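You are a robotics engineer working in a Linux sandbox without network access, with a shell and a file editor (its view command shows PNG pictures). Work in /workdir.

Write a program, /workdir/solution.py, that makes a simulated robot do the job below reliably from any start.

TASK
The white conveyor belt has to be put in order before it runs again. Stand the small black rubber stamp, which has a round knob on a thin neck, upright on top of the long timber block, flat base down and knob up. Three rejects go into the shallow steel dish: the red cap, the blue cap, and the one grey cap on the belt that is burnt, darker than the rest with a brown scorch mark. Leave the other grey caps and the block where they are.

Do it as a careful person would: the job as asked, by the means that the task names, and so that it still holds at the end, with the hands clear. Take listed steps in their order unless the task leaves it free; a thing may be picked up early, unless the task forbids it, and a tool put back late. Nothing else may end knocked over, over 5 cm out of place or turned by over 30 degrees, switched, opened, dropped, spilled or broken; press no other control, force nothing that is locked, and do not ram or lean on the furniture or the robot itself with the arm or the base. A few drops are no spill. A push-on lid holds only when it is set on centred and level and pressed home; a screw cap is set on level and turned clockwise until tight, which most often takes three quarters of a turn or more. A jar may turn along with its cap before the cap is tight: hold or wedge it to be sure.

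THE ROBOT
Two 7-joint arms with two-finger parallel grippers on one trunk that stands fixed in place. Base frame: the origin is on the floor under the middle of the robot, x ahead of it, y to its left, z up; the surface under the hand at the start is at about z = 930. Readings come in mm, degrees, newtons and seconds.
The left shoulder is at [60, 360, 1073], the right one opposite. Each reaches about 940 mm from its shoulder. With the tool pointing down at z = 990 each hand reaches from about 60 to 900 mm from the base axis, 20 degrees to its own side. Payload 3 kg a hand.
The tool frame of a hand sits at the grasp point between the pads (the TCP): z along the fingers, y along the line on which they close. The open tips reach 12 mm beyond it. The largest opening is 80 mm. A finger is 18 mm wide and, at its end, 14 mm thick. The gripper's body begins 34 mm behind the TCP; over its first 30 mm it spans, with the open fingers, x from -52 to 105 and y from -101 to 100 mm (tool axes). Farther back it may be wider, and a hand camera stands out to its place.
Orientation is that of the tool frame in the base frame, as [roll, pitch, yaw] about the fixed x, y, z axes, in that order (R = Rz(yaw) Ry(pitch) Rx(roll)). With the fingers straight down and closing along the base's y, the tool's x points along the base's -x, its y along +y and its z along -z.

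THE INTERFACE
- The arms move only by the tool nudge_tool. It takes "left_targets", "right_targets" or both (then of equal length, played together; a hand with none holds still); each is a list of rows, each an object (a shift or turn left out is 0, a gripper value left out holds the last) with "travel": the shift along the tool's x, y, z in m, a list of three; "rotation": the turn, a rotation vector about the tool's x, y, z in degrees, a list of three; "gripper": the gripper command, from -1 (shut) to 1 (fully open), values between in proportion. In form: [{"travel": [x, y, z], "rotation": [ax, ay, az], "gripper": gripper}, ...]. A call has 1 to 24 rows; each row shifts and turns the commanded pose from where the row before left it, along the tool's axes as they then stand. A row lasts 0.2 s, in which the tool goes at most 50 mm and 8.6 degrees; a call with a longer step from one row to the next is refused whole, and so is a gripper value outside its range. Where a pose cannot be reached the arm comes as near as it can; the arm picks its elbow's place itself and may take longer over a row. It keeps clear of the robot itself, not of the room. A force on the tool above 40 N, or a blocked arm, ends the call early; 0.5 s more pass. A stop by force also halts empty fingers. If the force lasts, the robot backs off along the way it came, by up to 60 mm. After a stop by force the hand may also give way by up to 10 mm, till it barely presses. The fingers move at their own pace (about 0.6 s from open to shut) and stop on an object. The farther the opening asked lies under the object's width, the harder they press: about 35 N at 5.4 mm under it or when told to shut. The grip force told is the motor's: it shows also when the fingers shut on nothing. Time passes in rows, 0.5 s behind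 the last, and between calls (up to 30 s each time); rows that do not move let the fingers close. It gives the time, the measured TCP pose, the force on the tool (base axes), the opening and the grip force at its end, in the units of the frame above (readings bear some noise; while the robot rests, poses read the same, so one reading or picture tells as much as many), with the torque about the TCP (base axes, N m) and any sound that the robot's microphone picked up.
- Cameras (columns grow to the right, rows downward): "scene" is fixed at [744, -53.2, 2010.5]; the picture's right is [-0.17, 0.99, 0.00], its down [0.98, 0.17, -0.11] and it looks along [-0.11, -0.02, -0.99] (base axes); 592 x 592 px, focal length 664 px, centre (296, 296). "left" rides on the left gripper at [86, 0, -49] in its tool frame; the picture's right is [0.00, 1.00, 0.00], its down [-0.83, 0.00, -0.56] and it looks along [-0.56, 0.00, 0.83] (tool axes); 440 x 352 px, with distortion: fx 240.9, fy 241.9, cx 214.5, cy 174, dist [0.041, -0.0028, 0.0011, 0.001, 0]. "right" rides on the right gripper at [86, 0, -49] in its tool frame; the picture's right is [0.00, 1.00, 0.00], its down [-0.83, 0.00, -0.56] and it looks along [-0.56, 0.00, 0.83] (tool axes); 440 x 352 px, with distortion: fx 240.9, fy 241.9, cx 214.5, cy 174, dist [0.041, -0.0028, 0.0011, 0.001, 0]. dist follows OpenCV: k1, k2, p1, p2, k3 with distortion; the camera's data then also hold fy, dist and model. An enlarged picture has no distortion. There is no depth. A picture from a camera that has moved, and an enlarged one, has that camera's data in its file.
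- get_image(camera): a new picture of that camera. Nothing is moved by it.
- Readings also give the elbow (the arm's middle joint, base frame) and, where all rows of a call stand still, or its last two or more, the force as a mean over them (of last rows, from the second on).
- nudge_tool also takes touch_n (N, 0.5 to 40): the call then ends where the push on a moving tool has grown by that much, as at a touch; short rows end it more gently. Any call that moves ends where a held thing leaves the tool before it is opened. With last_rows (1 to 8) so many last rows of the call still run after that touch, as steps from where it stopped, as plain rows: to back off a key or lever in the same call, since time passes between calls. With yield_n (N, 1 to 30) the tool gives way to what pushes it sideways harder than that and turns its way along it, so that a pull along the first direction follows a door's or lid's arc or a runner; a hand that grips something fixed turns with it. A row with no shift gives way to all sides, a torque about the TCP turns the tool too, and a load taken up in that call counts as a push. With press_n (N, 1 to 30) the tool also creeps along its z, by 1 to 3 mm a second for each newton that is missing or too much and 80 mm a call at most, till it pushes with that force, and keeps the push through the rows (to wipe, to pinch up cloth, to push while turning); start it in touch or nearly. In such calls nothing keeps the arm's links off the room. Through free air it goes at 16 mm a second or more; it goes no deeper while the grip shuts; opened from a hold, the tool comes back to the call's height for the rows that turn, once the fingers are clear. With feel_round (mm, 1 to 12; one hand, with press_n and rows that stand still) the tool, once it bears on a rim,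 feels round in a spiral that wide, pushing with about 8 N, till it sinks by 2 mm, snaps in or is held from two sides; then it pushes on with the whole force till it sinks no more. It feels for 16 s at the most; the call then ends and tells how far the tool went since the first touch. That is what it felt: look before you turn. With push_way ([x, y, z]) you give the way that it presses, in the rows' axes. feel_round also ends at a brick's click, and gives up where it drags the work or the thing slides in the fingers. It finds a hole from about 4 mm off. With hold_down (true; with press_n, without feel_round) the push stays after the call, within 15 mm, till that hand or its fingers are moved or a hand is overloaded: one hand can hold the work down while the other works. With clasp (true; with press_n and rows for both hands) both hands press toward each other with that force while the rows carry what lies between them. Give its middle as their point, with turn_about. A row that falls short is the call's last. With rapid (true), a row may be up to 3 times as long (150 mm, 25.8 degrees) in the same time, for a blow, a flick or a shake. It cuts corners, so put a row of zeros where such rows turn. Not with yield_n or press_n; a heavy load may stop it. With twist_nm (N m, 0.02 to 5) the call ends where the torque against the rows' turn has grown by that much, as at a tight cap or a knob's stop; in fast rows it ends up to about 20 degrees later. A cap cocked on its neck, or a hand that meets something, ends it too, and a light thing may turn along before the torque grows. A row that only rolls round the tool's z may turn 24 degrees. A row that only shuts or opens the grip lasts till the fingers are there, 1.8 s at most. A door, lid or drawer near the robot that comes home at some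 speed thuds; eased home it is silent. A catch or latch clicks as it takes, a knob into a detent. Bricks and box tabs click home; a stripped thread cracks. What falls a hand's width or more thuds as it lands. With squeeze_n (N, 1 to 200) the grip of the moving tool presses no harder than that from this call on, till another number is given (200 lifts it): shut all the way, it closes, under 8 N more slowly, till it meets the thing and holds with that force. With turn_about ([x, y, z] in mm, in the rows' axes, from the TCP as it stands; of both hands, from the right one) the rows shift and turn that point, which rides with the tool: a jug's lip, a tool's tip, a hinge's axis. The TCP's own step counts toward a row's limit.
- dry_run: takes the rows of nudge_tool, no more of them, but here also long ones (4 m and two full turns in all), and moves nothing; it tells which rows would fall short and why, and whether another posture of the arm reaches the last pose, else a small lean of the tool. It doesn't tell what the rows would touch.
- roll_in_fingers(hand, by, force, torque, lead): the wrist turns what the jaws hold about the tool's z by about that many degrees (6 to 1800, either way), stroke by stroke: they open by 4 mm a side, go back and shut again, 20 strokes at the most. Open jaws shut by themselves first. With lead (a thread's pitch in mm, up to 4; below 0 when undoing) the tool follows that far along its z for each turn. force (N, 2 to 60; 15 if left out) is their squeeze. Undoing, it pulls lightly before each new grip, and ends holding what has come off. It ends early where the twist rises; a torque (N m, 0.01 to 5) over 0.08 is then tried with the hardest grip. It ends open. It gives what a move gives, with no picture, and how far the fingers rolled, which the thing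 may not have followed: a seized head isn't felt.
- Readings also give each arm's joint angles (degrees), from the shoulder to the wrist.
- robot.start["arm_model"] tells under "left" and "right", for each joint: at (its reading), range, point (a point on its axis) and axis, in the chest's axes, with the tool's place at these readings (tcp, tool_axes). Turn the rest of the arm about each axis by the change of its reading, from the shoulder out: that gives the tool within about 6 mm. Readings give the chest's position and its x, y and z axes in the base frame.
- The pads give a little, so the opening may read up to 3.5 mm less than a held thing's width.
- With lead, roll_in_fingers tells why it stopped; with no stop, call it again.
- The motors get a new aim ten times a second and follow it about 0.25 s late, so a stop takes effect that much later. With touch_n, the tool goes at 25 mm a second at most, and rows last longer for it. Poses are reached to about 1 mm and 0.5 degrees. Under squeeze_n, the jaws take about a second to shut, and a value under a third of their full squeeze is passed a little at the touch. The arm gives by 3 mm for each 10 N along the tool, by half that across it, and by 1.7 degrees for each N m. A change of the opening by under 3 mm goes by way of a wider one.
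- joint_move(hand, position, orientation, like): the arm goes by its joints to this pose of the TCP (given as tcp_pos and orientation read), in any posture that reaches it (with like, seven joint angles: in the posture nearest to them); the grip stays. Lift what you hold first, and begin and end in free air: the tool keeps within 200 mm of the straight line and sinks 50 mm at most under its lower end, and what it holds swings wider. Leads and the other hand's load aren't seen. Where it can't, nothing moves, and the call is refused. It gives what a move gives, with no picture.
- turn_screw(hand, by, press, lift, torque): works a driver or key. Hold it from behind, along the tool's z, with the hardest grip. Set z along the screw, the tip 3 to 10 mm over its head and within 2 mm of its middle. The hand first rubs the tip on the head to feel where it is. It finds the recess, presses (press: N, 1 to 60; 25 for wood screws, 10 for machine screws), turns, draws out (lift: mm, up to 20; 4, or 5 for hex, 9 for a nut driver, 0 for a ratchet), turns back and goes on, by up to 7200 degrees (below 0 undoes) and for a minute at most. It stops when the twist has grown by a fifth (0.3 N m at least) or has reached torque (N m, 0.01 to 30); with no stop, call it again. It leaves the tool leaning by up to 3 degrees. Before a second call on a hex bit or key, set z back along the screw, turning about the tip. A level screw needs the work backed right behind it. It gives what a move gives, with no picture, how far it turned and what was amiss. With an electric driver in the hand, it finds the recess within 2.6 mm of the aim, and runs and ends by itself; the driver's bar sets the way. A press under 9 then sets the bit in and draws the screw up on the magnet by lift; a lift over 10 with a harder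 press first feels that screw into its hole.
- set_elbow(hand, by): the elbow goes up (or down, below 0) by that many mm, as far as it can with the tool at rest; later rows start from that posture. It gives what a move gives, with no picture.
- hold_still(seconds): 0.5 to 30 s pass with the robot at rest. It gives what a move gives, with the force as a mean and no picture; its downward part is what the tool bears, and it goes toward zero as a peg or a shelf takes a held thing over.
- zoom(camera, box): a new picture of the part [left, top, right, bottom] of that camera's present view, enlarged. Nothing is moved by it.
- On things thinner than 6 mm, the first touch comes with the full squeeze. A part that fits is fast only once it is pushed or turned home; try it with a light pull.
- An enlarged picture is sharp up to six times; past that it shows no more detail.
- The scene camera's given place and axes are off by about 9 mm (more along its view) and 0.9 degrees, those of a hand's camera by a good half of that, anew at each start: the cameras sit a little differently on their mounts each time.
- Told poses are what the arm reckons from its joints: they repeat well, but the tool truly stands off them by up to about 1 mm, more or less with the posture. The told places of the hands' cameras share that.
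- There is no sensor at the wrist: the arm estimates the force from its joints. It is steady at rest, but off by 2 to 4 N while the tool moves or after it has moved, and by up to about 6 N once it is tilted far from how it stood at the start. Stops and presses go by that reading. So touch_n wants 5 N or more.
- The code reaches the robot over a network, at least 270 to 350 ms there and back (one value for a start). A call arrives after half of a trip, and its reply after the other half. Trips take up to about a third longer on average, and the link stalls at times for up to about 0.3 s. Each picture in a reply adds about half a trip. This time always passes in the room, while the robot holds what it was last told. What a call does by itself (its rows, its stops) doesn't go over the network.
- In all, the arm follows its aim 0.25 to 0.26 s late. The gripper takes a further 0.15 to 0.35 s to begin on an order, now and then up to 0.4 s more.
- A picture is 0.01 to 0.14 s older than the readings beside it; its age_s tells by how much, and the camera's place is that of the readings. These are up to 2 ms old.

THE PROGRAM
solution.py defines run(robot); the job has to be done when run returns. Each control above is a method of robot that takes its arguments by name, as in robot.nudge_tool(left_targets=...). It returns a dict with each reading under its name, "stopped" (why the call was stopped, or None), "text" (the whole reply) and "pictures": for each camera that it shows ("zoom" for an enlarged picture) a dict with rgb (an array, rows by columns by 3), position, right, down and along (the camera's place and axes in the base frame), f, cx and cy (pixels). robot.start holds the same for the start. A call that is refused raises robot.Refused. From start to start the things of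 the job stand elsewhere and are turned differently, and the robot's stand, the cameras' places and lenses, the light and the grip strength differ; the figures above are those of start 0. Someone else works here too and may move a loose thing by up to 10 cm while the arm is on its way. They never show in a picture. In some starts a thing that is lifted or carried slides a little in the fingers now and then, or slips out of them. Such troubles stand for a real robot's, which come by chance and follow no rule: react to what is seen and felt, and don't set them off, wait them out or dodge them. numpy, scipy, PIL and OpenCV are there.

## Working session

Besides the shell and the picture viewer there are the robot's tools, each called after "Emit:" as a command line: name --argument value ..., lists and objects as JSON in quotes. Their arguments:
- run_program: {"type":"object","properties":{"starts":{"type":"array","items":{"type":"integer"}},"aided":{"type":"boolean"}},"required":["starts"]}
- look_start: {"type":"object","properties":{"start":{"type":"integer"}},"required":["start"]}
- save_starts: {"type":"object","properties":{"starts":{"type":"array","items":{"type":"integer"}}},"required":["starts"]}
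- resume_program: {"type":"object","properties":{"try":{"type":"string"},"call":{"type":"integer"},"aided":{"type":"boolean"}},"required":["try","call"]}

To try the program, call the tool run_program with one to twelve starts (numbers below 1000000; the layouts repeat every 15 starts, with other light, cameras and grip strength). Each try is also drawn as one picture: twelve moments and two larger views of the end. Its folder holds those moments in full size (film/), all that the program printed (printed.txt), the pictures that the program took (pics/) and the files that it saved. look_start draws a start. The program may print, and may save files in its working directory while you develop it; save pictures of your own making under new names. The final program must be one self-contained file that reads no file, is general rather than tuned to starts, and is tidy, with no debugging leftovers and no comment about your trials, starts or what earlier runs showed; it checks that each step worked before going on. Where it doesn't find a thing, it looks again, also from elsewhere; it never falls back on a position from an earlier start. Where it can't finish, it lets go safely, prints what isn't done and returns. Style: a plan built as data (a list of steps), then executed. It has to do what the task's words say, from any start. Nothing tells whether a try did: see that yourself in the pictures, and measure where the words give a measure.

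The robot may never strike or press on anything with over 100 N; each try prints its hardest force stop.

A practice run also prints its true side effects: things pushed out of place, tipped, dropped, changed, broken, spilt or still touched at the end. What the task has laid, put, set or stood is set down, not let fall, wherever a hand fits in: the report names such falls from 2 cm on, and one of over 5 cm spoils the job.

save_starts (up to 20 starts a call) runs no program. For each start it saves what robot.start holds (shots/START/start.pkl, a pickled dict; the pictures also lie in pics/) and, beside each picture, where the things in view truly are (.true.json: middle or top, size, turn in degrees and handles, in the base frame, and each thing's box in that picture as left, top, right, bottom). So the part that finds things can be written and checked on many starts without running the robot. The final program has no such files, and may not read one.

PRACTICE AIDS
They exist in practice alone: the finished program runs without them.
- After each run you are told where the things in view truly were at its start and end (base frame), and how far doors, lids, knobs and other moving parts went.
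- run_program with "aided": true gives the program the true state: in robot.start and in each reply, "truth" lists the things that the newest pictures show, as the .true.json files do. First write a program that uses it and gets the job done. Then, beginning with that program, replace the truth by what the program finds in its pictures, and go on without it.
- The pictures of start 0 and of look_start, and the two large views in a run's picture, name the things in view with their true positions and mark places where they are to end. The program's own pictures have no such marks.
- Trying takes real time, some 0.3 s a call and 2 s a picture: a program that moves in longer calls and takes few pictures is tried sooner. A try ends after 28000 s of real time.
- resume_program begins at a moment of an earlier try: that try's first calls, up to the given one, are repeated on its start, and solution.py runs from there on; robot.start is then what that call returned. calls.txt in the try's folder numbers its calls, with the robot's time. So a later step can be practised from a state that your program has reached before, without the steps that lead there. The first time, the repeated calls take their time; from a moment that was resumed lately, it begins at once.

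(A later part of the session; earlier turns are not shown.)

```bash
cd /workdir/dev; cat p6_rake.py
```

```text
from p5_plan import *


# ---------------------------------------------------------------- planning to draw in a stamp that no hand reaches
#
# The empty dish serves as a rake: pinched by its wall and stood on edge, it reaches past the fingers.
# Its blade is the part that is low enough to meet the lying stamp. Places on the belt are complex numbers here.

RAYS = np.exp(2j * np.pi * np.arange(24) / 24)
STAMP_DISCS = np.array([*((x, 0, z, 3) for x, z in product((-28, 28), (3, 17))),
                        *((x, 0, 10, 10) for x in (-21, -10, 0, 10, 21)), (0, 0, 48, 5), (0, 0, KNOB_HEIGHT, 11)])
STAMP_CENTRE, STAMP_GYRATION = 16.0, 34.0
BLADE_TOP, RUN_UP, SKIP_HEIGHT = 26.0, 8.0, 38.0
AIM_ERRORS, FRICTION_ANGLES = np.array([-4.0, 0.0, 4.0]), np.radians([36, 22, 36])
EASY_REACH, PASSING_ROOM, HAND_ROOM, DETOUR = 790.0, 40.0, 80.0, 0.6
SEARCH_STAGES = ((12, 45, 0.6), (6, 35, 1.2), (4, 70, 3.0))
MOVABLE = ("stamp", "dish", *REJECTS)


def planar(points):
    return points[..., 0] + 1j * points[..., 1]


def spatial(places, z=0.0):
    return np.stack(np.broadcast_arrays(places.real, places.imag, z), axis=-1)


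def along_rays(places):
    return np.stack([places.real, places.imag], axis=-1) @ np.array([RAYS.real, RAYS.imag])


def blades(tilt, height):
    """For dishes so tilted and so high over the belt: how far the blade extends along each ray, and the dish's z."""
    sine, cosine = np.sin(np.radians(tilt))[:, None], np.cos(np.radians(tilt))[:, None]
    z, radius = np.array(DISH_PROFILE).T
    lows = z * cosine - radius * sine
    room = BLADE_TOP - height[:, None] - lows + lows.min(axis=1, keepdims=True)
    angles = np.arccos(np.clip(1 - room / (radius * sine), -1, 1))[..., None] * np.linspace(-1, 1, 9)
    arcs = (z * sine)[..., None] + radius[:, None] * (np.cos(angles) * cosine[..., None] + 1j * np.sin(angles))
    extents = np.where(room[..., None] >= 0, along_rays(arcs).max(axis=2), -999).max(axis=1)
    return extents, BELT_Z + height - lows.min(axis=1)


def extent_toward(extents, directions):
    angles = np.abs(np.angle(RAYS / directions[:, None]))
    return (extents * np.maximum(1 - angles / np.angle(RAYS[1]), 0)).sum(axis=1)


def pushed(discs, centre, extents, ways, friction, steps=60):
    """Where the stamp's discs end after blades have gone their ways: it slides with friction and without momentum."""
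    each, radii, step, ahead = np.arange(len(ways)), STAMP_DISCS[:, 3], ways / steps, ways / np.abs(ways)
    for _ in range(steps):
        discs, centre = discs - step[:, None], centre - step
        beyond = along_rays(discs) - extents[:, None]
        gaps = beyond.max(axis=2) - radii
        deepest = gaps.argmin(axis=1)
        normal = RAYS[beyond[each, deepest].argmax(axis=1)]
        lever = 1j * (discs[each, deepest] - radii[deepest] * normal - centre) / STAMP_GYRATION
        sticking = ahead - lever * (lever.conj() * ahead).real / (1 + np.abs(lever) ** 2)
        force = normal * np.exp(1j * np.clip(np.angle(sticking / normal), -friction, friction))
        spin = (lever.conj() * force).real
        size = np.maximum(-gaps[each, deepest], 0) / np.maximum(((force + lever * spin) / normal).real, 0.4)
        turned = (discs - centre[:, None]) * np.exp(1j * size * spin / STAMP_GYRATION)[:, None]
        centre = centre + size * force
        discs = centre[:, None] + turned
    return discs + ways[:, None]


def passing_distance(block, spheres, ways):
    """The least gap to the block that each set of spheres has as it goes its level way."""
    points, axis = spheres[..., :3] - block.place, planar(block.pose[:3, 0])
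    half = (ways / axis)[:, None] / 2
    places, across = planar(points) / axis + half, 1j * half / np.abs(half)
    length, width, height = BLOCK_BOX[1]
    breadth = length * np.abs(across.real) + width * np.abs(across.imag)
    aside = np.max([np.abs(places.real) - np.abs(half.real) - length, np.abs(places.imag) - np.abs(half.imag) - width,
                    np.abs((places / across).real) - breadth], axis=0)
    over = points[..., 2] - height
    gaps = np.where((aside > 0) & (over > 0), np.hypot(aside, over), np.maximum(aside, over))
    return (gaps - spheres[..., 3]).min(axis=1)


def breed(rate, low, high, chance, size=48):
    """Differential evolution in families, each of which starts between its own bounds; gives their best members.

    From stage to stage the worse families die out, and rate is told to be stricter.
    """
    def rated(numbers, bounds, strictness):
        return rate(numbers.reshape(-1, low.shape[1]), bounds.ravel(), strictness).reshape(bounds.shape)

    members = chance.uniform(low[:, None], high[:, None], (len(low), size, low.shape[1]))
    for families, generations, strictness in SEARCH_STAGES:
        costs = rated(members, np.full(members.shape[:2], np.inf), strictness)
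        alive, rows = costs.min(axis=1).argsort()[:families], np.arange(families)[:, None]
        members, costs = members[alive], costs[alive]
        for _ in range(generations):
            ranked = members[rows, costs.argsort(axis=1)]
            leader, one, other = (ranked[rows, chance.integers(0, among, costs.shape)]
                                  for among in (size // 4, size, size))
            trials = members + chance.uniform(0.3, 0.9, (families, size, 1)) * (leader - members + one - other)
            trials = trials.clip(low.min(axis=0), high.max(axis=0))
            tried = rated(trials, costs, strictness)
            members, costs = np.where((tried < costs)[..., None], trials, members), np.minimum(tried, costs)
    return members[rows, costs.argsort(axis=1)[:, :size // 4]].reshape(-1, low.shape[1])


@dataclass
class Stroke:
    """One straight sweep of the dish: the stamp's place, the tool's first pose and way, and the dish's pose in it."""
    hand: str
    place: np.ndarray
    start: np.ndarray
    way: np.ndarray
    hold: np.ndarray
    cost: float

    @property
    def lane(self):
        return self.place + np.outer(np.linspace(0, 1, 8), self.way)


class RakePlanner(Planner):
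    def __init__(self, arms, world):
        super().__init__(arms, world)
        self.chance = np.random.default_rng(0)

    def remoteness(self, discs):
        """How far a stamp, given by its discs, has to go for an easy grasp: inward, and aside to pass the block."""
        middle, block = (discs[..., :4].mean(axis=-1) + 2 * discs[..., -1]).ravel() / 3, self.world.things["block"]
        sphere, needs = balls(spatial(middle, -999))[:, None], []
        for arm in self.arms.values():
            inward = planar(arm.shoulder) - middle
            aside = np.maximum(PASSING_ROOM - passing_distance(block, sphere, 250 * inward / np.abs(inward)), 0)
            needs.append(np.maximum(np.abs(inward) - EASY_REACH, 0) + DETOUR * aside)
        hemmed = np.maximum(HAND_ROOM - block.distance(spatial(middle, BELT_Z + 15)), 0) / 2
        return (np.min(needs, axis=0) + hemmed).reshape(discs.shape[:-1])

    def swung_up(self, hand, pose):
        """A pose raised so that the dish passes over the stamp; turned about the shoulder, it stays as well in reach."""
        shoulder = self.arms[hand].shoulder
        away = pose[:3, 3] - shoulder
        swing = turn(np.cross(away, Z), np.degrees(SKIP_HEIGHT / np.linalg.norm(away)))
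        return shift(shoulder) @ swing @ shift(-shoulder) @ pose

    def laid_out(self, numbers):
        """From a sweep's numbers: the dish's pose just behind the stamp, the tool's, the way, and the blade."""
        heading, length, yaw, tilt, share, height, around, slant, depth, flip = numbers.T
        stamp = self.world.things["stamp"]
        extents, z = blades(tilt, height)
        facing, ahead = np.exp(1j * np.radians(yaw)), np.exp(1j * np.radians(heading))
        left, right = (extent_toward(extents, side * ahead / facing) for side in (1j, -1j))
        place = planar(apply(stamp.pose, STAMP_CENTRE * Z[None]))[0] + 1j * ahead * (right - share * (left + right))
        discs = (planar(apply(stamp.pose, STAMP_DISCS[:, :3])) - place[:, None]) / facing[:, None]
        gaps = along_rays(discs) - extents[:, None] - STAMP_DISCS[:, 3:] - RUN_UP
        closing = along_rays(ahead / facing)[:, None]
        run = np.where(closing > 0.02, gaps / np.maximum(closing, 0.02), -999).max(axis=2).min(axis=1)
        dishes = shift(spatial(place + run.clip(-200, 60) * ahead, z)) @ turn(Z, yaw) @ turn(Y, tilt)
        tools = dishes @ wall_pinch(around, 1, slant, depth) @ turn(Z, 180.0 * (flip > 0))
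        return dishes, tools, length * ahead, extents

    def outcomes(self, dishes, ways, extents):
        """The stamp's discs after each sweep, for each of a few errors of aim and frictions."""
        points = planar(apply(self.world.things["stamp"].pose, np.vstack([STAMP_DISCS[:, :3], STAMP_CENTRE * Z])))
        places = (planar(dishes[:, :3, 3]) + np.outer(AIM_ERRORS, 1j * ways / np.abs(ways))).reshape(-1, 1)
        facing, count = np.tile(planar(dishes[:, :3, 1]) / 1j, len(AIM_ERRORS)), len(AIM_ERRORS)
        points = (points - places) / facing[:, None]
        after = pushed(points[:, :-1], points[:, -1], np.tile(extents, (count, 1)), np.tile(ways, count) / facing,
                       FRICTION_ANGLES.repeat(len(ways)))
        return (after * facing[:, None] + places).reshape(count, len(ways), len(STAMP_DISCS))

    def rate_strokes(self, hand, numbers, bounds=np.inf, strictness=1.0):
        """What each sweep leaves to do and how tight it is, and whether it is sound; rated only as far as its bound."""
        world, arm, block = self.world, self.arms[hand], self.world.things["block"]
        dishes, tools, ways, extents = self.laid_out(numbers)
        costs = (PINCH_DEPTH - numbers[:, 8]) / 6 + (numbers[:, 5] / 13) ** 2 + np.abs(ways) / 400
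        sound, some = np.ones(len(costs), bool), np.ones(len(costs), bool)

        def need(values, least, plenty):
            costs[some] += lack(np.maximum(values, least), least, plenty) + strictness * np.maximum(least - values, 0)
            sound[some] &= values > least - 0.5
            return costs < bounds

        ends = np.array([tools, shift(spatial(ways)) @ tools])
        need(np.degrees(np.arcsin(-tools[:, 2, 2])), 12, 30)
        need(arm.wrist_freedom(ends).min(axis=0) / 4, 6, 10)
        some = need(arm.slack(ends).min(axis=0), 1.5, 10)
        rim = carry(dishes[some], skin_balls("dish"))
        need(passing_distance(block, rim, ways[some]), 3, 8)
        rims = rim[:, ::3] + balls(spatial(np.outer(np.linspace(0, 1, 6), ways[some]).ravel())).reshape(6, -1, 1, 4)
        some = need(world.clearance(rims, ("block", *MOVABLE), 99).min(axis=0), 10, 25)
        body = carry(tools[some], np.vstack([HAND_BALLS, finger_balls(3)]))
        need(lowest(body) - BELT_Z, 28, 40)
        need(lowest(carry(np.linalg.inv(dishes[some]) @ tools[some], HAND_BALLS)), 10, 22)
        some = need(passing_distance(block, body, ways[some]), -2, 8)
        after = self.outcomes(dishes[some], ways[some], extents[some])
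        discs = planar(apply(world.things["stamp"].pose, STAMP_DISCS[:, :3]))
        before, left = self.remoteness(discs), self.remoteness(after).mean(axis=0)
        costs[some] += left / 15
        need((before - left) / 2, min(4, before / 4), 10)
        need(np.abs(after - planar(world.dish_home[:3, 3])).min(axis=(0, 2)) / 3, 30, 45)
        trail = np.concatenate([after, (2 * after + discs) / 3])
        trail = balls(spatial(trail, BELT_Z + 15).reshape(-1, 3), 10).reshape(*trail.shape, 4)
        need(world.clearance(trail, ("block", *MOVABLE), 99).min(axis=0), -6, 15)
        need(block.distance(trail[..., :3]).min(axis=(0, 2)), 0, 10)
        return costs, sound

    def stroke(self, hand):
        """The best sweep that a search finds for a hand, or None.

        A sweep is told by its heading and length; the dish's yaw and tilt, the part of its blade that meets the stamp,
        and its height; the pinch's place on the rim, its slant and depth, and which way round the hand is.
        """
        stamp = self.world.things["stamp"]
        inward = bearing(self.arms[hand].shoulder - stamp.place)
        bounds = np.array([[(inward - 110, inward + 110), (50, 340), (inward + yaw, inward + yaw + 40), (30, 100),
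                            (0, 1), (5, 15), (around, around + 130), (-36, 36), (2, PINCH_DEPTH), (-1, 1)]
                           for yaw, around in product(range(-120, 120, 40), (50, 180))], float)
        numbers = breed(lambda *given: self.rate_strokes(hand, *given)[0], bounds[..., 0], bounds[..., 1], self.chance)
        costs, sound = self.rate_strokes(hand, numbers)
        dishes, tools, ways, _ = self.laid_out(numbers)
        for poses in (tools, shift(spatial(ways)) @ tools):
            costs += np.where(sound, self.postures(hand, poses)[1] / 2, np.inf) + self.shunned(hand, poses)
        best = costs.argmin()
        if np.isinf(costs[best]):
            return None
        hold = np.linalg.inv(tools[best]) @ dishes[best]
        self.last = numbers[best], costs[best]  # DEBUG
        return Stroke(hand, stamp.place, tools[best], spatial(ways[best]), hold, costs[best])

    def best_stroke(self):
        """The best sweep of three searches, two of them for the nearer hand; or None."""
        place = self.world.things["stamp"].place
        near, far = sorted(HANDS, key=lambda hand: np.linalg.norm(place - self.arms[hand].shoulder))
        return min(filter(None, map(self.stroke, (near, near, far))), key=lambda stroke: stroke.cost, default=None)

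    def gate(self, stroke):
        """Where the dish enters and leaves a stroke's lane: over whichever end is the nearer to the dish."""
        ends, dish = (stroke.start, shift(stroke.way) @ stroke.start), self.world.things["dish"]
        return self.swung_up(stroke.hand, min(ends, key=lambda end: np.linalg.norm(end[:3, 3] - dish.place)))

    def fetch(self, stroke):
        """The best way to pinch the dish as a stroke needs it, or None."""
        dish, gate = self.world.things["dish"], self.gate(stroke)
        grasps = dish.pose @ turn(Z, np.arange(0, 360, 5)) @ np.linalg.inv(stroke.hold)
        turns = np.linalg.norm(rotation_vector(gate[:3, :3].T @ grasps[:, :3, :3]), axis=1)
        costs, joints = self.strain(stroke.hand, grasps, (turns / 90) ** 2, OPENINGS["dish"], "dish")
        costs += (np.abs(joints - self.postures(stroke.hand, gate[None])[0]).max(axis=1) / 100) ** 2
        return Move(stroke.hand, "home", grasps[costs.argmin()], dish.pose, costs.min()) if costs.min() < np.inf else None
```

```bash
cd /workdir/dev; cat p7_job.py
```

```text
from p6_rake import *


# ---------------------------------------------------------------- doing the job

PARK = ((330, 540, 1320), 0, 0)
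LOOKOUTS = (((660, 20, 1210), 60, -8), ((560, 130, 1270), -10, -10), ((700, 190, 1250), -90, -10),
            ((800, 90, 1250), -175, -30), ((520, 420, 1230), 170, -20))
WIDTHS = {"stamp": (22.0, 35.0), "cap": (15.0, 44.0), "dish": (1.2, 12.0)}
SEATING = {"stamp": 5.0, "cap": 5.0, "dish": 9.0}
LAST_LOOK = {"stamp": HOVER, "cap": HOVER, "dish": 2 * HOVER}
ARRIVAL_HEIGHTS = {"block": 90.0, "dish": 45.0, "belt": LIFT, "home": LIFT}
LANDMARKS = ("block", "stamp", "red cap", "blue cap")
LEAST_SCORCH = 20.0
LANE_WIDTH = 110.0
ATTEMPTS, PATIENCE = 30, 16


def mirrored(hand, place, heading, lean):
    side = 1.0 if hand == "left" else -1.0
    return hand_pose(np.multiply(place, [1, side, 1]), side * heading, lean)


def unmoved(before, now, slack):
    """Whether two sightings of a thing agree within so many mm and degrees; a block's two ends are alike."""
    ends = (0, 180) if before.shape == "block" else (0,)
    return before.rest == now.rest and any(max(gap(before.pose @ turn(Z, end), now.pose)) < slack for end in ends)


def unreachable(name):
    raise DeadEnd(f"no hand can take hold of the {name} and bring it where it has to go")


@dataclass
class Load:
    """What a hand holds: its name, its pose in the tool's frame, and the fingers' opening on it."""
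    hand: str
    name: str
    hold: np.ndarray
    width: float


class Worker:
    def __init__(self, robot):
        self.rig, self.world = Rig(robot), World()
        self.planner = RakePlanner(self.rig.arms, self.world)
        self.load = None
        self.mislaid = set()
        self.dish_borrowed = False

    # ---- getting about

    def carried(self, hand):
        return self.load.name if self.load and self.load.hand == hand else None

    def bulk(self, hand):
        """Spheres, in the tool's frame, that cover a hand and what it holds."""
        load = [carry(self.load.hold, skin_balls(shape_of(self.load.name)))] if self.carried(hand) else []
        return np.vstack([HAND_BALLS, finger_balls(self.rig.opening(hand)), *load])

    def travel(self, hand, goal, onward=()):
        """Bring the hand to the goal: low and straight for a short way or with a load, else aloft by the joints."""
        rig, name = self.rig, self.carried(hand)
        self.park(HANDS[1 - HANDS.index(hand)])
        start = rig.pose(hand)
        distance, angle = gap(start, goal)
        if (distance < 160 and angle < 50) or name == "dish" or (name and max(start[2, 2], goal[2, 2]) < -0.65):
            for route in islice(self.planner.routes(hand, start, goal, self.bulk(hand), [name]), 6):
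                if rig.reaches(hand, np.array([*route, *onward])):
                    for stop in route:
                        rig.glide(hand, stop, CARRY_PACE if name else FREE_PACE)
                    return
        self.fly(hand, goal)

    def fly(self, hand, goal):
        rig, bulk = self.rig, self.bulk(hand)
        pace = CARRY_PACE if self.carried(hand) else FREE_PACE
        rig.glide(hand, self.planner.aloft(hand, rig.pose(hand), bulk), pace)
        poses, postures = self.planner.flight(hand, rig.joints(hand), goal, bulk)
        for pose, joints in zip(poses, postures):
            if not rig.swing(hand, pose, joints):
                rig.glide(hand, pose, pace)
        rig.glide(hand, poses[-1], pace)
        rig.glide(hand, goal, pace)

    def park(self, hand):
        if gap(self.rig.pose(hand), mirrored(hand, *PARK))[0] > 20:
            self.fly(hand, mirrored(hand, *PARK))

    def stow(self):
        for hand in HANDS:
            self.park(hand)

    # ---- looking

    def views_from(self, posts):
        """A picture from each of the hands' posts that can be got to."""
        for hand, pose in posts:
            try:
                self.travel(hand, pose)
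            except Hindrance as hindrance:
                print(f"A view is left out, as {hindrance}")
            else:
                yield self.rig.look(hand)

    def overviews(self):
        """Pictures of the whole belt: from the scene camera, then from each hand at its lookouts."""
        self.stow()
        yield self.rig.look("scene")
        yield from self.views_from((hand, mirrored(hand, *lookout)) for hand, lookout in product(HANDS, LOOKOUTS))

    def close_ups(self, place, distance=230.0):
        """Pictures of one place, each from another side."""
        return self.views_from(self.planner.viewpoints(place, distance))

    def survey(self):
        """Find the things and the belt's edges, and learn how the cameras sit."""
        world, sightings = self.world, []
        views = list(self.overviews())
        for name in LANDMARKS:
            found = [(view, thing) for view in views for thing in view.find(name, world)[:1]]
            if found:
                best = max((thing for _, thing in found),
                           key=lambda one: one.quality + sum(two.quality for _, two in found if apart(one, two) < 20))
                world.things[name] = best
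                sightings += [(view, name, thing) for view, thing in found
                              if apart(thing, best) < (70 if view.camera == "scene" else 30)]
        if "block" not in world.things:
            raise DeadEnd("the block is not seen")
        self.rig.mounts, poses = calibrate(sightings, world.things, self.rig.mounts)
        for name, pose in poses.items():
            world.things[name].pose = pose
        for view in views:
            view.set_mount(self.rig.mounts[view.camera])
            view.mask_robot()
        dishes = [dish for view in views for dish in view.find_dish(world)]
        if dishes:
            self.note_dish(max(dishes, key=lambda dish: dish.quality))
        world.low, world.high = belt_edges(views, world)
        world.greys = grey_caps(views, world)

    def pick_out_burnt_cap(self):
        """Look closely at the grey caps, the darkest first, till one shows the scorch mark."""
        world = self.world
        self.stow()
        scene = self.rig.look("scene")
        doubtful = list(world.greys)
        for cap in world.greys:
            if any(cap is other for other in doubtful) and scene.sees(cap.place + ring(25, 0, 8), world).all():
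                close = self.rig.enlarge(scene, cap.place, 170)
                doubtful = [other for other in doubtful if not close.sees(other.place + ring(25, 0, 8), world).all()]
                if self.spot("burnt cap", close):
                    return
        for cap in doubtful + world.greys:
            view = next(self.close_ups(cap.place), None)
            if view and self.spot("burnt cap", self.rig.enlarge(view, cap.place, 120)):
                return
        raise DeadEnd("no grey cap shows a scorch mark")

    def burnt_caps(self, view):
        """What may be the burnt cap in a picture: a scorched cap, or once that was seen, a grey one in its place."""
        world, last = self.world, self.world.things.get("burnt cap")
        caps = [cap for cap in view.find("grey cap", world) if not world.in_dish(cap.place)]
        found = sorted((cap for cap in caps if view.scorch(cap) > LEAST_SCORCH), key=view.scorch, reverse=True)
        if last:
            found += [cap for cap in caps
                      if apart(cap, last) < 20 and all(apart(cap, grey) > 25 for grey in world.greys)]
            if world.in_dish(last.place) or "burnt cap" in self.mislaid:
                found += view.find_grey_in_dish(world) if "dish" in world.things else []
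        return found

    def note_dish(self, dish):
        """Take in a sighting of the dish. Its home, and the caps in it, go along where someone else has moved it."""
        world, last = self.world, self.world.things.get("dish")
        if last and apart(last, dish) < 15 and dish.quality < last.quality - 0.1 and "dish" not in self.mislaid:
            return
        if last is None or (apart(last, dish) > 20 and not self.dish_borrowed):
            world.dish_home = dish.pose
            for name in self.caps_in_dish():
                world.things[name].pose = shift(dish.place - last.place) @ world.things[name].pose
        world.things["dish"] = dish
        self.dish_borrowed &= max(gap(world.dish_home, dish.pose)) > 20

    def caps_in_dish(self):
        world = self.world
        return [name for name in REJECTS if name in world.things and world.in_dish(world.things[name].place)]

    def spot(self, name, view):
        """Take a thing's place from a picture, if the picture shows it."""
        world = self.world
        if name == "dish":
            found = view.find_dish(world)
        else:
            found = self.burnt_caps(view) if name == "burnt cap" else view.find(name, world)
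        if not found:
            return False
        if name == "dish":
            self.note_dish(found[0])
        else:
            world.things[name] = found[0]
        if name == "burnt cap":
            world.greys = [grey for grey in world.greys if apart(grey, found[0]) > 20]
        self.mislaid.discard(name)
        return True

    def search(self, name):
        """Look for a thing where it was last known, then all over the belt."""
        last = self.world.things.get(name)
        near = islice(self.close_ups(last.place + 10 * Z, 300.0), 2) if last and name != "block" else []
        if not any(self.spot(name, view) for view in chain(near, self.overviews())):
            self.mislaid.add(name)
            raise DeadEnd(f"the {name} is not found")

    def locate(self, *names):
        for name in names:
            if name not in self.world.things or name in self.mislaid:
                self.search(name)

    def stays(self, name, hand, slack):
        """Look at a thing again, from a hand that hovers there if it can, and tell whether it is where it was.

        A hand with a load does not go searching: the load is to be put down first.
        """
        before, hover = self.world.things[name], self.rig.pose(hand)
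        if name == "block" and not self.rig.look("scene").belies(before):
            return True
        if name == "block" or not any(self.spot(name, self.rig.look(camera)) for camera in (hand, "scene")):
            if self.load:
                self.mislaid.add(name)
                raise Mishap(f"the {name} is not seen where it was")
            self.search(name)
            if unmoved(before, self.world.things[name], slack):
                self.travel(hand, hover)
        return unmoved(before, self.world.things[name], slack)

    # ---- handling

    def take(self, name, move):
        """Grip and lift a thing. Tells False, with nothing touched, where it lies otherwise than planned for."""
        rig, hand, planned = self.rig, move.hand, self.world.things[name]
        rig.grip(hand, OPENINGS[planned.shape])
        self.travel(hand, backed(move.grasp, LAST_LOOK[planned.shape]), [move.grasp])
        if not self.stays(name, hand, 10):
            return False
        hold = np.linalg.inv(move.grasp) @ planned.pose
        grasp = self.world.things[name].pose @ np.linalg.inv(hold)
        self.mislaid.add(name)
        rig.glide(hand, backed(grasp, 30), CARRY_PACE)
        rig.glide(hand, grasp, SLOW_PACE, touch_n=10)
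        width = rig.grip(hand, 0)
        least, most = WIDTHS[planned.shape]
        if not least < width < most:
            raise Mishap(f"the fingers shut to {width:.0f} mm on the {name}")
        self.load = Load(hand, name, hold, width)
        self.dish_borrowed |= name == "dish"
        rig.glide(hand, lifted(grasp), SLOW_PACE)
        self.check_hold()
        return True

    def check_hold(self):
        load = self.load
        before, load.width = load.width, self.rig.opening(load.hand)
        if load.width < 1.2:
            self.lose_track()
            raise Mishap(f"the {load.name} has slipped out of the fingers")
        if abs(load.width - before) > 5:
            raise Mishap(f"the {load.name} has slid in the fingers")

    def lose_track(self):
        load, self.load = self.load, None
        thing, held = self.world.things[load.name], self.rig.pose(load.hand) @ load.hold
        thing.pose = shift((held[:3, 3] - thing.place) * [1, 1, 0]) @ thing.pose
        if load.name == "dish":
            thing.pose = shift(thing.place) @ turn(Z, twist(held))

    def deliver(self, goal):
        """Carry the held thing to the goal, see that the goal has not moved, and set the thing down there."""
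        rig, planner, load = self.rig, self.planner, self.load
        for _ in range(3):
            release, cost = planner.release(load.name, planner.rests(load.name, goal), load.hand, load.hold,
                                            rig.joints(load.hand))
            if not np.isfinite(cost):
                break
            self.travel(load.hand, planner.raised(load.hand, release, ARRIVAL_HEIGHTS[goal]),
                        [lifted(release), release])
            self.check_hold()
            if goal in ("belt", "home") or self.stays(goal, load.hand, 6):
                return self.set_down(release, goal)
        raise DeadEnd(f"there is no way to leave the {load.name} at the {goal}")

    def put_aside(self):
        """Put down what is held: the dish in its own place if the hand can, and anything else on a free spot."""
        if self.load.name == "dish":
            with suppress(DeadEnd):
                return self.deliver("home")
        self.deliver("belt")

    def set_down(self, release, goal):
        """Lower the held thing till it is felt to stand, let go, and draw the hand back."""
        rig, load = self.rig, self.load
        rig.glide(load.hand, lifted(release), CARRY_PACE)
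        force = SEATING[shape_of(load.name)]
        rig.feel(load.hand, lifted(release, 8), SLOW_PACE, touch_n=force + 3)
        touched = rig.feel(load.hand, lifted(release, -14), FINE_PACE, touch_n=force)
        self.check_hold()
        if not touched and goal == "block":
            rig.glide(load.hand, lifted(release), SLOW_PACE)
            self.mislaid.add(goal)
            raise Mishap(f"the {load.name} meets no {goal}")
        self.world.things[load.name].pose = release @ load.hold
        self.let_go(load.hand, RELEASE_OPENINGS[shape_of(load.name)])

    def let_go(self, hand, opening):
        self.rig.grip(hand, opening)
        self.load, pose = None, self.rig.pose(hand)
        self.rig.glide(hand, backed(pose, 30), SLOW_PACE)
        self.rig.glide(hand, backed(pose), CARRY_PACE)

    def recover(self):
        """After a mishap: put down what a hand still holds, and draw low hands back."""
        rig = self.rig
        for _ in range(3):
            with suppress(Exception):
                if self.load:
                    self.check_hold()
                    self.put_aside()
        if self.load:
            pose = rig.pose(self.load.hand)
            rig.feel(self.load.hand, lifted(pose, BELT_Z - pose[2, 3]), SLOW_PACE, touch_n=6)
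            self.lose_track()
        for hand in HANDS:
            if rig.pose(hand)[2, 3] < SAFE_LEVEL - 20:
                with suppress(Mishap):
                    self.let_go(hand, min(rig.opening(hand) + 20, FULL_OPENING))

    def carry_out(self, name, move):
        """Make a move and see where the thing ends. Tells False where the thing had been moved beforehand."""
        if not self.take(name, move):
            return False
        self.deliver(move.goal)
        if not self.spot(name, self.rig.look(move.hand)):
            self.search(name)
        return True

    def make_way(self, name):
        """Bring a cap forward while there is no stamp on the block for the arm to sweep off."""
        self.locate("block", name)
        move = self.planner.lies_past_block(name) and self.planner.move(name, "belt")
        return not move or self.carry_out(name, move)

    def arrived(self, name, goal):
        thing = self.world.things[name]
        if goal == "dish":
            return bool(self.world.in_dish(thing.place))
        return thing.rest == "standing" and thing.floor == BLOCK_TOP

    def bring(self, name, goal):
        """One try at bringing a thing to its goal, or nearer to it; tells whether it is seen to be there."""
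        self.locate(goal, name)
        if not self.arrived(name, goal):
            move = self.planner.next_move(name, goal)
            if move:
                self.carry_out(name, move)
            elif name == "stamp":
                self.rake()
            else:
                unreachable(name)
        return self.arrived(name, goal)

    # ---- raking

    def clear_away(self, places):
        """Move the rejects that lie near these places to free spots, and tell whether any was moved."""
        self.planner.reserved, moved = places, False
        for name in REJECTS:
            cap = self.world.things.get(name)
            near = cap and np.linalg.norm(cap.place - places, axis=1).min() < LANE_WIDTH
            move = near and self.planner.move(name, "belt")
            moved |= bool(move and self.carry_out(name, move))
        return moved

    def rake(self):
        """Clear the stamp's way, sweep it nearer with the empty dish, and see where things then lie."""
        world, planner = self.world, self.planner
        place = world.things["stamp"].place
        if self.clear_away(place[None]):
            return
        self.locate("dish")
        if self.caps_in_dish():
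            raise DeadEnd("the stamp lies out of reach, and the dish is no longer free to serve as a rake")
        stroke = planner.best_stroke()
        if stroke is None:
            raise DeadEnd("the stamp lies out of reach, even for the dish as a rake")
        self.clear_away(stroke.lane)
        fetch = planner.fetch(stroke)
        if fetch is None:
            self.carry_out("dish", planner.move("dish", "belt") or unreachable("dish"))
            fetch = planner.fetch(stroke) or unreachable("dish")
        gate = planner.gate(stroke)
        if self.take("dish", fetch):
            self.sweep(stroke, gate)
            self.put_aside()
            self.stow()
            scene = self.rig.look("scene")
            for name in MOVABLE:
                self.spot(name, scene)

    def sweep(self, stroke, gate):
        """Pass the dish low over the stamp, dip it in behind and draw it along; a firm touch ends the dip or draw."""
        rig, planner, hand, stamp = self.rig, self.planner, stroke.hand, self.world.things["stamp"]
        self.travel(hand, gate, [planner.swung_up(hand, stroke.start), stroke.start])
        self.check_hold()
        self.mislaid.add("stamp")
        rig.feel(hand, planner.swung_up(hand, stroke.start), CARRY_PACE)
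        if not rig.stopped:
            rig.feel(hand, stroke.start, SLOW_PACE, touch_n=12)
        self.check_hold()
        dipped = rig.pose(hand)
        if gap(dipped, stroke.start)[0] < 12:
            rig.feel(hand, shift(stroke.way) @ dipped, SLOW_PACE, touch_n=25)
            stamp.pose = shift((rig.pose(hand) - dipped)[:3, 3] * [1, 1, 0]) @ stamp.pose
            self.check_hold()
            rig.glide(hand, shift(-8 * unit(stroke.way)) @ rig.pose(hand), SLOW_PACE)
        rig.glide(hand, planner.swung_up(hand, rig.pose(hand)), CARRY_PACE)
        rig.glide(hand, gate, CARRY_PACE)
        self.check_hold()

    def return_dish(self):
        """One try at putting the dish back, if it has served as a rake; tells whether it is seen to be in its place."""
        self.locate("dish")
        if self.dish_borrowed:
            self.carry_out("dish", self.planner.next_move("dish", "home") or unreachable("dish"))
        return not self.dish_borrowed

    def review(self):
        """Look at all four things again, so that any that is out of place is fetched once more."""
        self.stow()
        scene = self.rig.look("scene")
        for name in ("dish", "stamp", *REJECTS):
            thing = self.world.things.get(name)
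            seen = thing is not None and scene.sees(thing.place[None]).all()
            if not (seen and self.spot(name, self.rig.enlarge(scene, thing.place, 240))):
                self.mislaid.add(name)


@dataclass
class Step:
    what: str
    action: object
    arguments: tuple = ()


TIDYING = [
    Step("stand the stamp on the block", Worker.bring, ("stamp", "block")),
    Step("leave the dish in its place", Worker.return_dish),
    *(Step(f"put the {name} into the dish", Worker.bring, (name, "dish")) for name in REJECTS),
]
PLAN = [
    Step("survey the belt", Worker.survey),
    Step("pick out the burnt cap", Worker.pick_out_burnt_cap),
    *(Step(f"have the {name} on the near side of the block", Worker.make_way, (name,)) for name in REJECTS),
    *TIDYING,
    Step("look the work over", Worker.review),
    *TIDYING,
    Step("draw the hands clear", Worker.stow),
]


def execute(worker, step):
    """Try a step till it works, and tell whether it did. A step that has more to do tells False."""
    patience = PATIENCE
    for _ in range(ATTEMPTS):
        try:
            if step.action(worker, *step.arguments) in (True, None):
                return True
        except Exception as trouble:
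            print(f"Trying to {step.what}: {trouble}")
            if isinstance(trouble, Hindrance):
                worker.planner.hindered[trouble.hand].append(trouble.pose)
            with suppress(Exception):
                worker.recover()
            patience -= getattr(trouble, "weight", DeadEnd.weight)
            if patience <= 0:
                break
    return False


def run(robot):
    worker = Worker(robot)
    done = {step.what: execute(worker, step) for step in PLAN}
    undone = [what for what, worked in done.items() if not worked]
    print("Not done: " + "; ".join(undone) if undone else "All done.")
```

```bash
cd /workdir; cat dev/hook.py; ls runs/023_start40 | head -50; sed -n 95,155p runs/023_start40/calls.txt | cut -c1-250
```

```text
import pickle, time as _time, traceback as _tb, builtins as _b
_run = run
_W = [None]
def log(*a):
    open('log.txt', 'a').write('%s: %s\n' % (_W[0] and _W[0].rig.robot.n, ' '.join(map(str, a))))
def print(*a):
    s = ' '.join(map(str, a)); log(s); _b.print(s[:170])
    import sys
    e = sys.exc_info()[1]
    if e is not None and not isinstance(e, Mishap): log(_tb.format_exc())
class _Spy:
    def __init__(self, robot): self.r = robot; self.start = robot.start; self.Refused = robot.Refused; self.n = 0; self.truth = robot.start.get('truth'); self.trace = []
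    def __getattr__(self, name):
        def call(**kw):
            try: out = getattr(self.r, name)(**kw)
            except self.r.Refused as e:
                log('   [refused]', name, str(e)[:60]); raise
            self.n += 1
            if out.get('truth') and out.get('pictures'): self.truth = out['truth']
            if name in ('nudge_tool', 'joint_move'):
                self.trace.append((self.n, name, {k: v for k, v in out.items() if k not in ('pictures', 'text', 'truth', 'arm_model')}))
            return out
        return call
def _wrap(cls, name, after):
    f = getattr(cls, name)
    def g(self, *a, **k):
        t = _time.time(); r = f(self, *a, **k); after(self, r, _time.time() - t, *a); return r
    setattr(cls, name, g)
def _saw(self, v, t, *a):
    c = dict(v.__dict__, rgb=None, colour=v.colour.astype(np.float16), framed=v.framed.astype(np.float16)); W = _W[0].world
    pickle.dump(dict(view=c, n=self.robot.n, things={n: t.__dict__ for n, t in W.things.items()}, greys=[g.__dict__ for g in W.greys], low=W.low, high=W.high, home=W.dish_home, mounts=self.mounts,
                     load=_W[0].load and _W[0].load.__dict__, poses={h: self.pose(h) for h in HANDS}, joints={h: self.joints(h) for h in HANDS}, truth=self.robot.truth), open('view%03d.pkl' % self.robot.n, 'wb'))
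_wrap(Rig, 'look', _saw)
def _spotted(self, r, t, name, view):
    th = self.world.things.get(name)
    log('  spot', name, view.camera, '%s %s %.2f%s' % (th.place.round().astype(int), th.rest[:4], th.quality, ' yaw %.0f' % twist(th.pose) if name == 'dish' else '') if r else '-')
_wrap(Worker, 'spot', _spotted)
_wrap(Worker, 'survey', lambda s, r, t: log('survey', s.world.low, s.world.high, {n: th.place[:2].round().astype(int).tolist() for n, th in s.world.things.items()}, len(s.world.greys)))
_take = Worker.take
def _spy_take(self, name, move):
    log('take', name, move.hand, move.goal, '%.1f' % move.cost); r = _take(self, name, move)
    if r: log('  held', self.load.width)
    return r
Worker.take = _spy_take
_letgo = Worker.let_go
def _spy_letgo(self, hand, opening):
    if self.load: log('  let go', self.load.name, ((self.rig.pose(hand) @ self.load.hold)[:3, 3] - self.world.things[self.load.name].place).round(1), self.rig.opening(hand))
    _letgo(self, hand, opening)
Worker.let_go = _spy_letgo
_wrap(RakePlanner, 'stroke', lambda s, r, t, hand: log('stroke', hand, r and 'way %s cost %.1f slack %.0f' % (r.way[:2].round(), r.cost, s.arms[hand].slack(r.start)), r and np.round(s.last[0] * [1, 1, 1, 1, 100, 1, 1, 1, 1, 10]).astype(int), '%.0fs' % t))
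_wrap(Worker, 'fly', lambda s, r, t, hand, goal: s.carried(hand) and log('  FLEW with', s.load.name))
_feel = Rig.feel
def _spy_feel(self, hand, goal, pace, **k):
    r = _feel(self, hand, goal, pace, **k)
    if k.get('touch_n', 0) > 10: log('  rake', k, bool(r), np.round(gap(self.pose(hand), goal), 1), self.reading[hand + '_contact_force'])
    return r
Rig.feel = _spy_feel
_init = Worker.__init__
def _spy_init(self, robot): _W[0] = self; _init(self, robot)
Worker.__init__ = _spy_init
def run(robot):
    np.set_printoptions(precision=1, suppress=True, linewidth=200); t0 = _time.time(); spy = _Spy(robot)
    try: _run(spy)
    finally: pickle.dump(spy.trace, open('trace.pkl', 'wb'))
    log('real %.0f s' % (_time.time() - t0))
_sweep = Worker.sweep
def _spy_sweep(self, stroke, gate):
    n0 = self.rig.robot.n; W = self.world
    d = dict(things={n: dict(t.__dict__, pose=t.pose.copy()) for n, t in W.things.items()}, hand=stroke.hand, start=stroke.start, way=stroke.way, hold=self.load.hold, cost=stroke.cost, n0=n0)
    try: _sweep(self, stroke, gate)
    finally: pickle.dump(dict(d, n1=self.rig.robot.n), open('stroke%03d.pkl' % n0, 'wb'))
Worker.sweep = _spy_sweep
calls.txt
film
film.png
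log.txt
pics
printed.txt
solution.py
stroke077.pkl
stroke144.pkl
trace.pkl
view003.pkl
view007.pkl
view010.pkl
view013.pkl
view016.pkl
view019.pkl
view027.pkl
view030.pkl
view033.pkl
view036.pkl
view039.pkl
view044.pkl
view045.pkl
view046.pkl
view047.pkl
view052.pkl
view065.pkl
view073.pkl
view098.pkl
view140.pkl
view156.pkl
view160.pkl
view164.pkl
view168.pkl
view169.pkl
view170.pkl
view171.pkl
view172.pkl
view173.pkl
view174.pkl
95 244.9 s nudge_tool
96 248.0 s joint_move
97 251.1 s joint_move
98 251.4 s get_image
99 284.2 s nudge_tool
100 286.8 s joint_move
101 289.7 s joint_move
102 291.2 s nudge_tool
103 322.7 s nudge_tool
104 323.1 s dry_run
105 323.4 s dry_run
106 323.8 s dry_run
107 324.2 s dry_run
108 324.6 s dry_run
109 325.0 s dry_run
110 326.3 s nudge_tool
111 328.5 s joint_move
112 329.9 s nudge_tool
113 361.4 s nudge_tool
114 361.8 s dry_run
115 362.2 s dry_run
116 362.6 s dry_run
117 363.0 s dry_run
118 363.4 s dry_run
119 363.8 s dry_run
120 365.1 s nudge_tool
121 366.9 s joint_move
122 368.2 s nudge_tool
123 369.7 s nudge_tool
124 371.6 s nudge_tool
125 373.0 s nudge_tool
126 404.8 s nudge_tool
127 405.2 s dry_run
128 405.6 s dry_run
129 406.0 s dry_run
130 406.4 s dry_run
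131 406.8 s dry_run
132 407.2 s dry_run
133 408.5 s nudge_tool
134 409.9 s joint_move
135 411.7 s nudge_tool
136 412.8 s nudge_tool
137 444.3 s nudge_tool
138 444.8 s dry_run
139 446.3 s nudge_tool
140 446.7 s get_image
141 449.0 s nudge_tool
142 451.1 s nudge_tool
143 453.0 s nudge_tool
144 455.1 s nudge_tool
145 455.5 s dry_run
146 456.7 s nudge_tool
147 461.2 s nudge_tool
148 463.8 s nudge_tool
149 466.3 s nudge_tool
150 468.9 s nudge_tool
151 470.9 s nudge_tool
152 472.9 s nudge_tool
153 474.2 s nudge_tool
154 474.6 s dry_run
155 476.8 s nudge_tool
```

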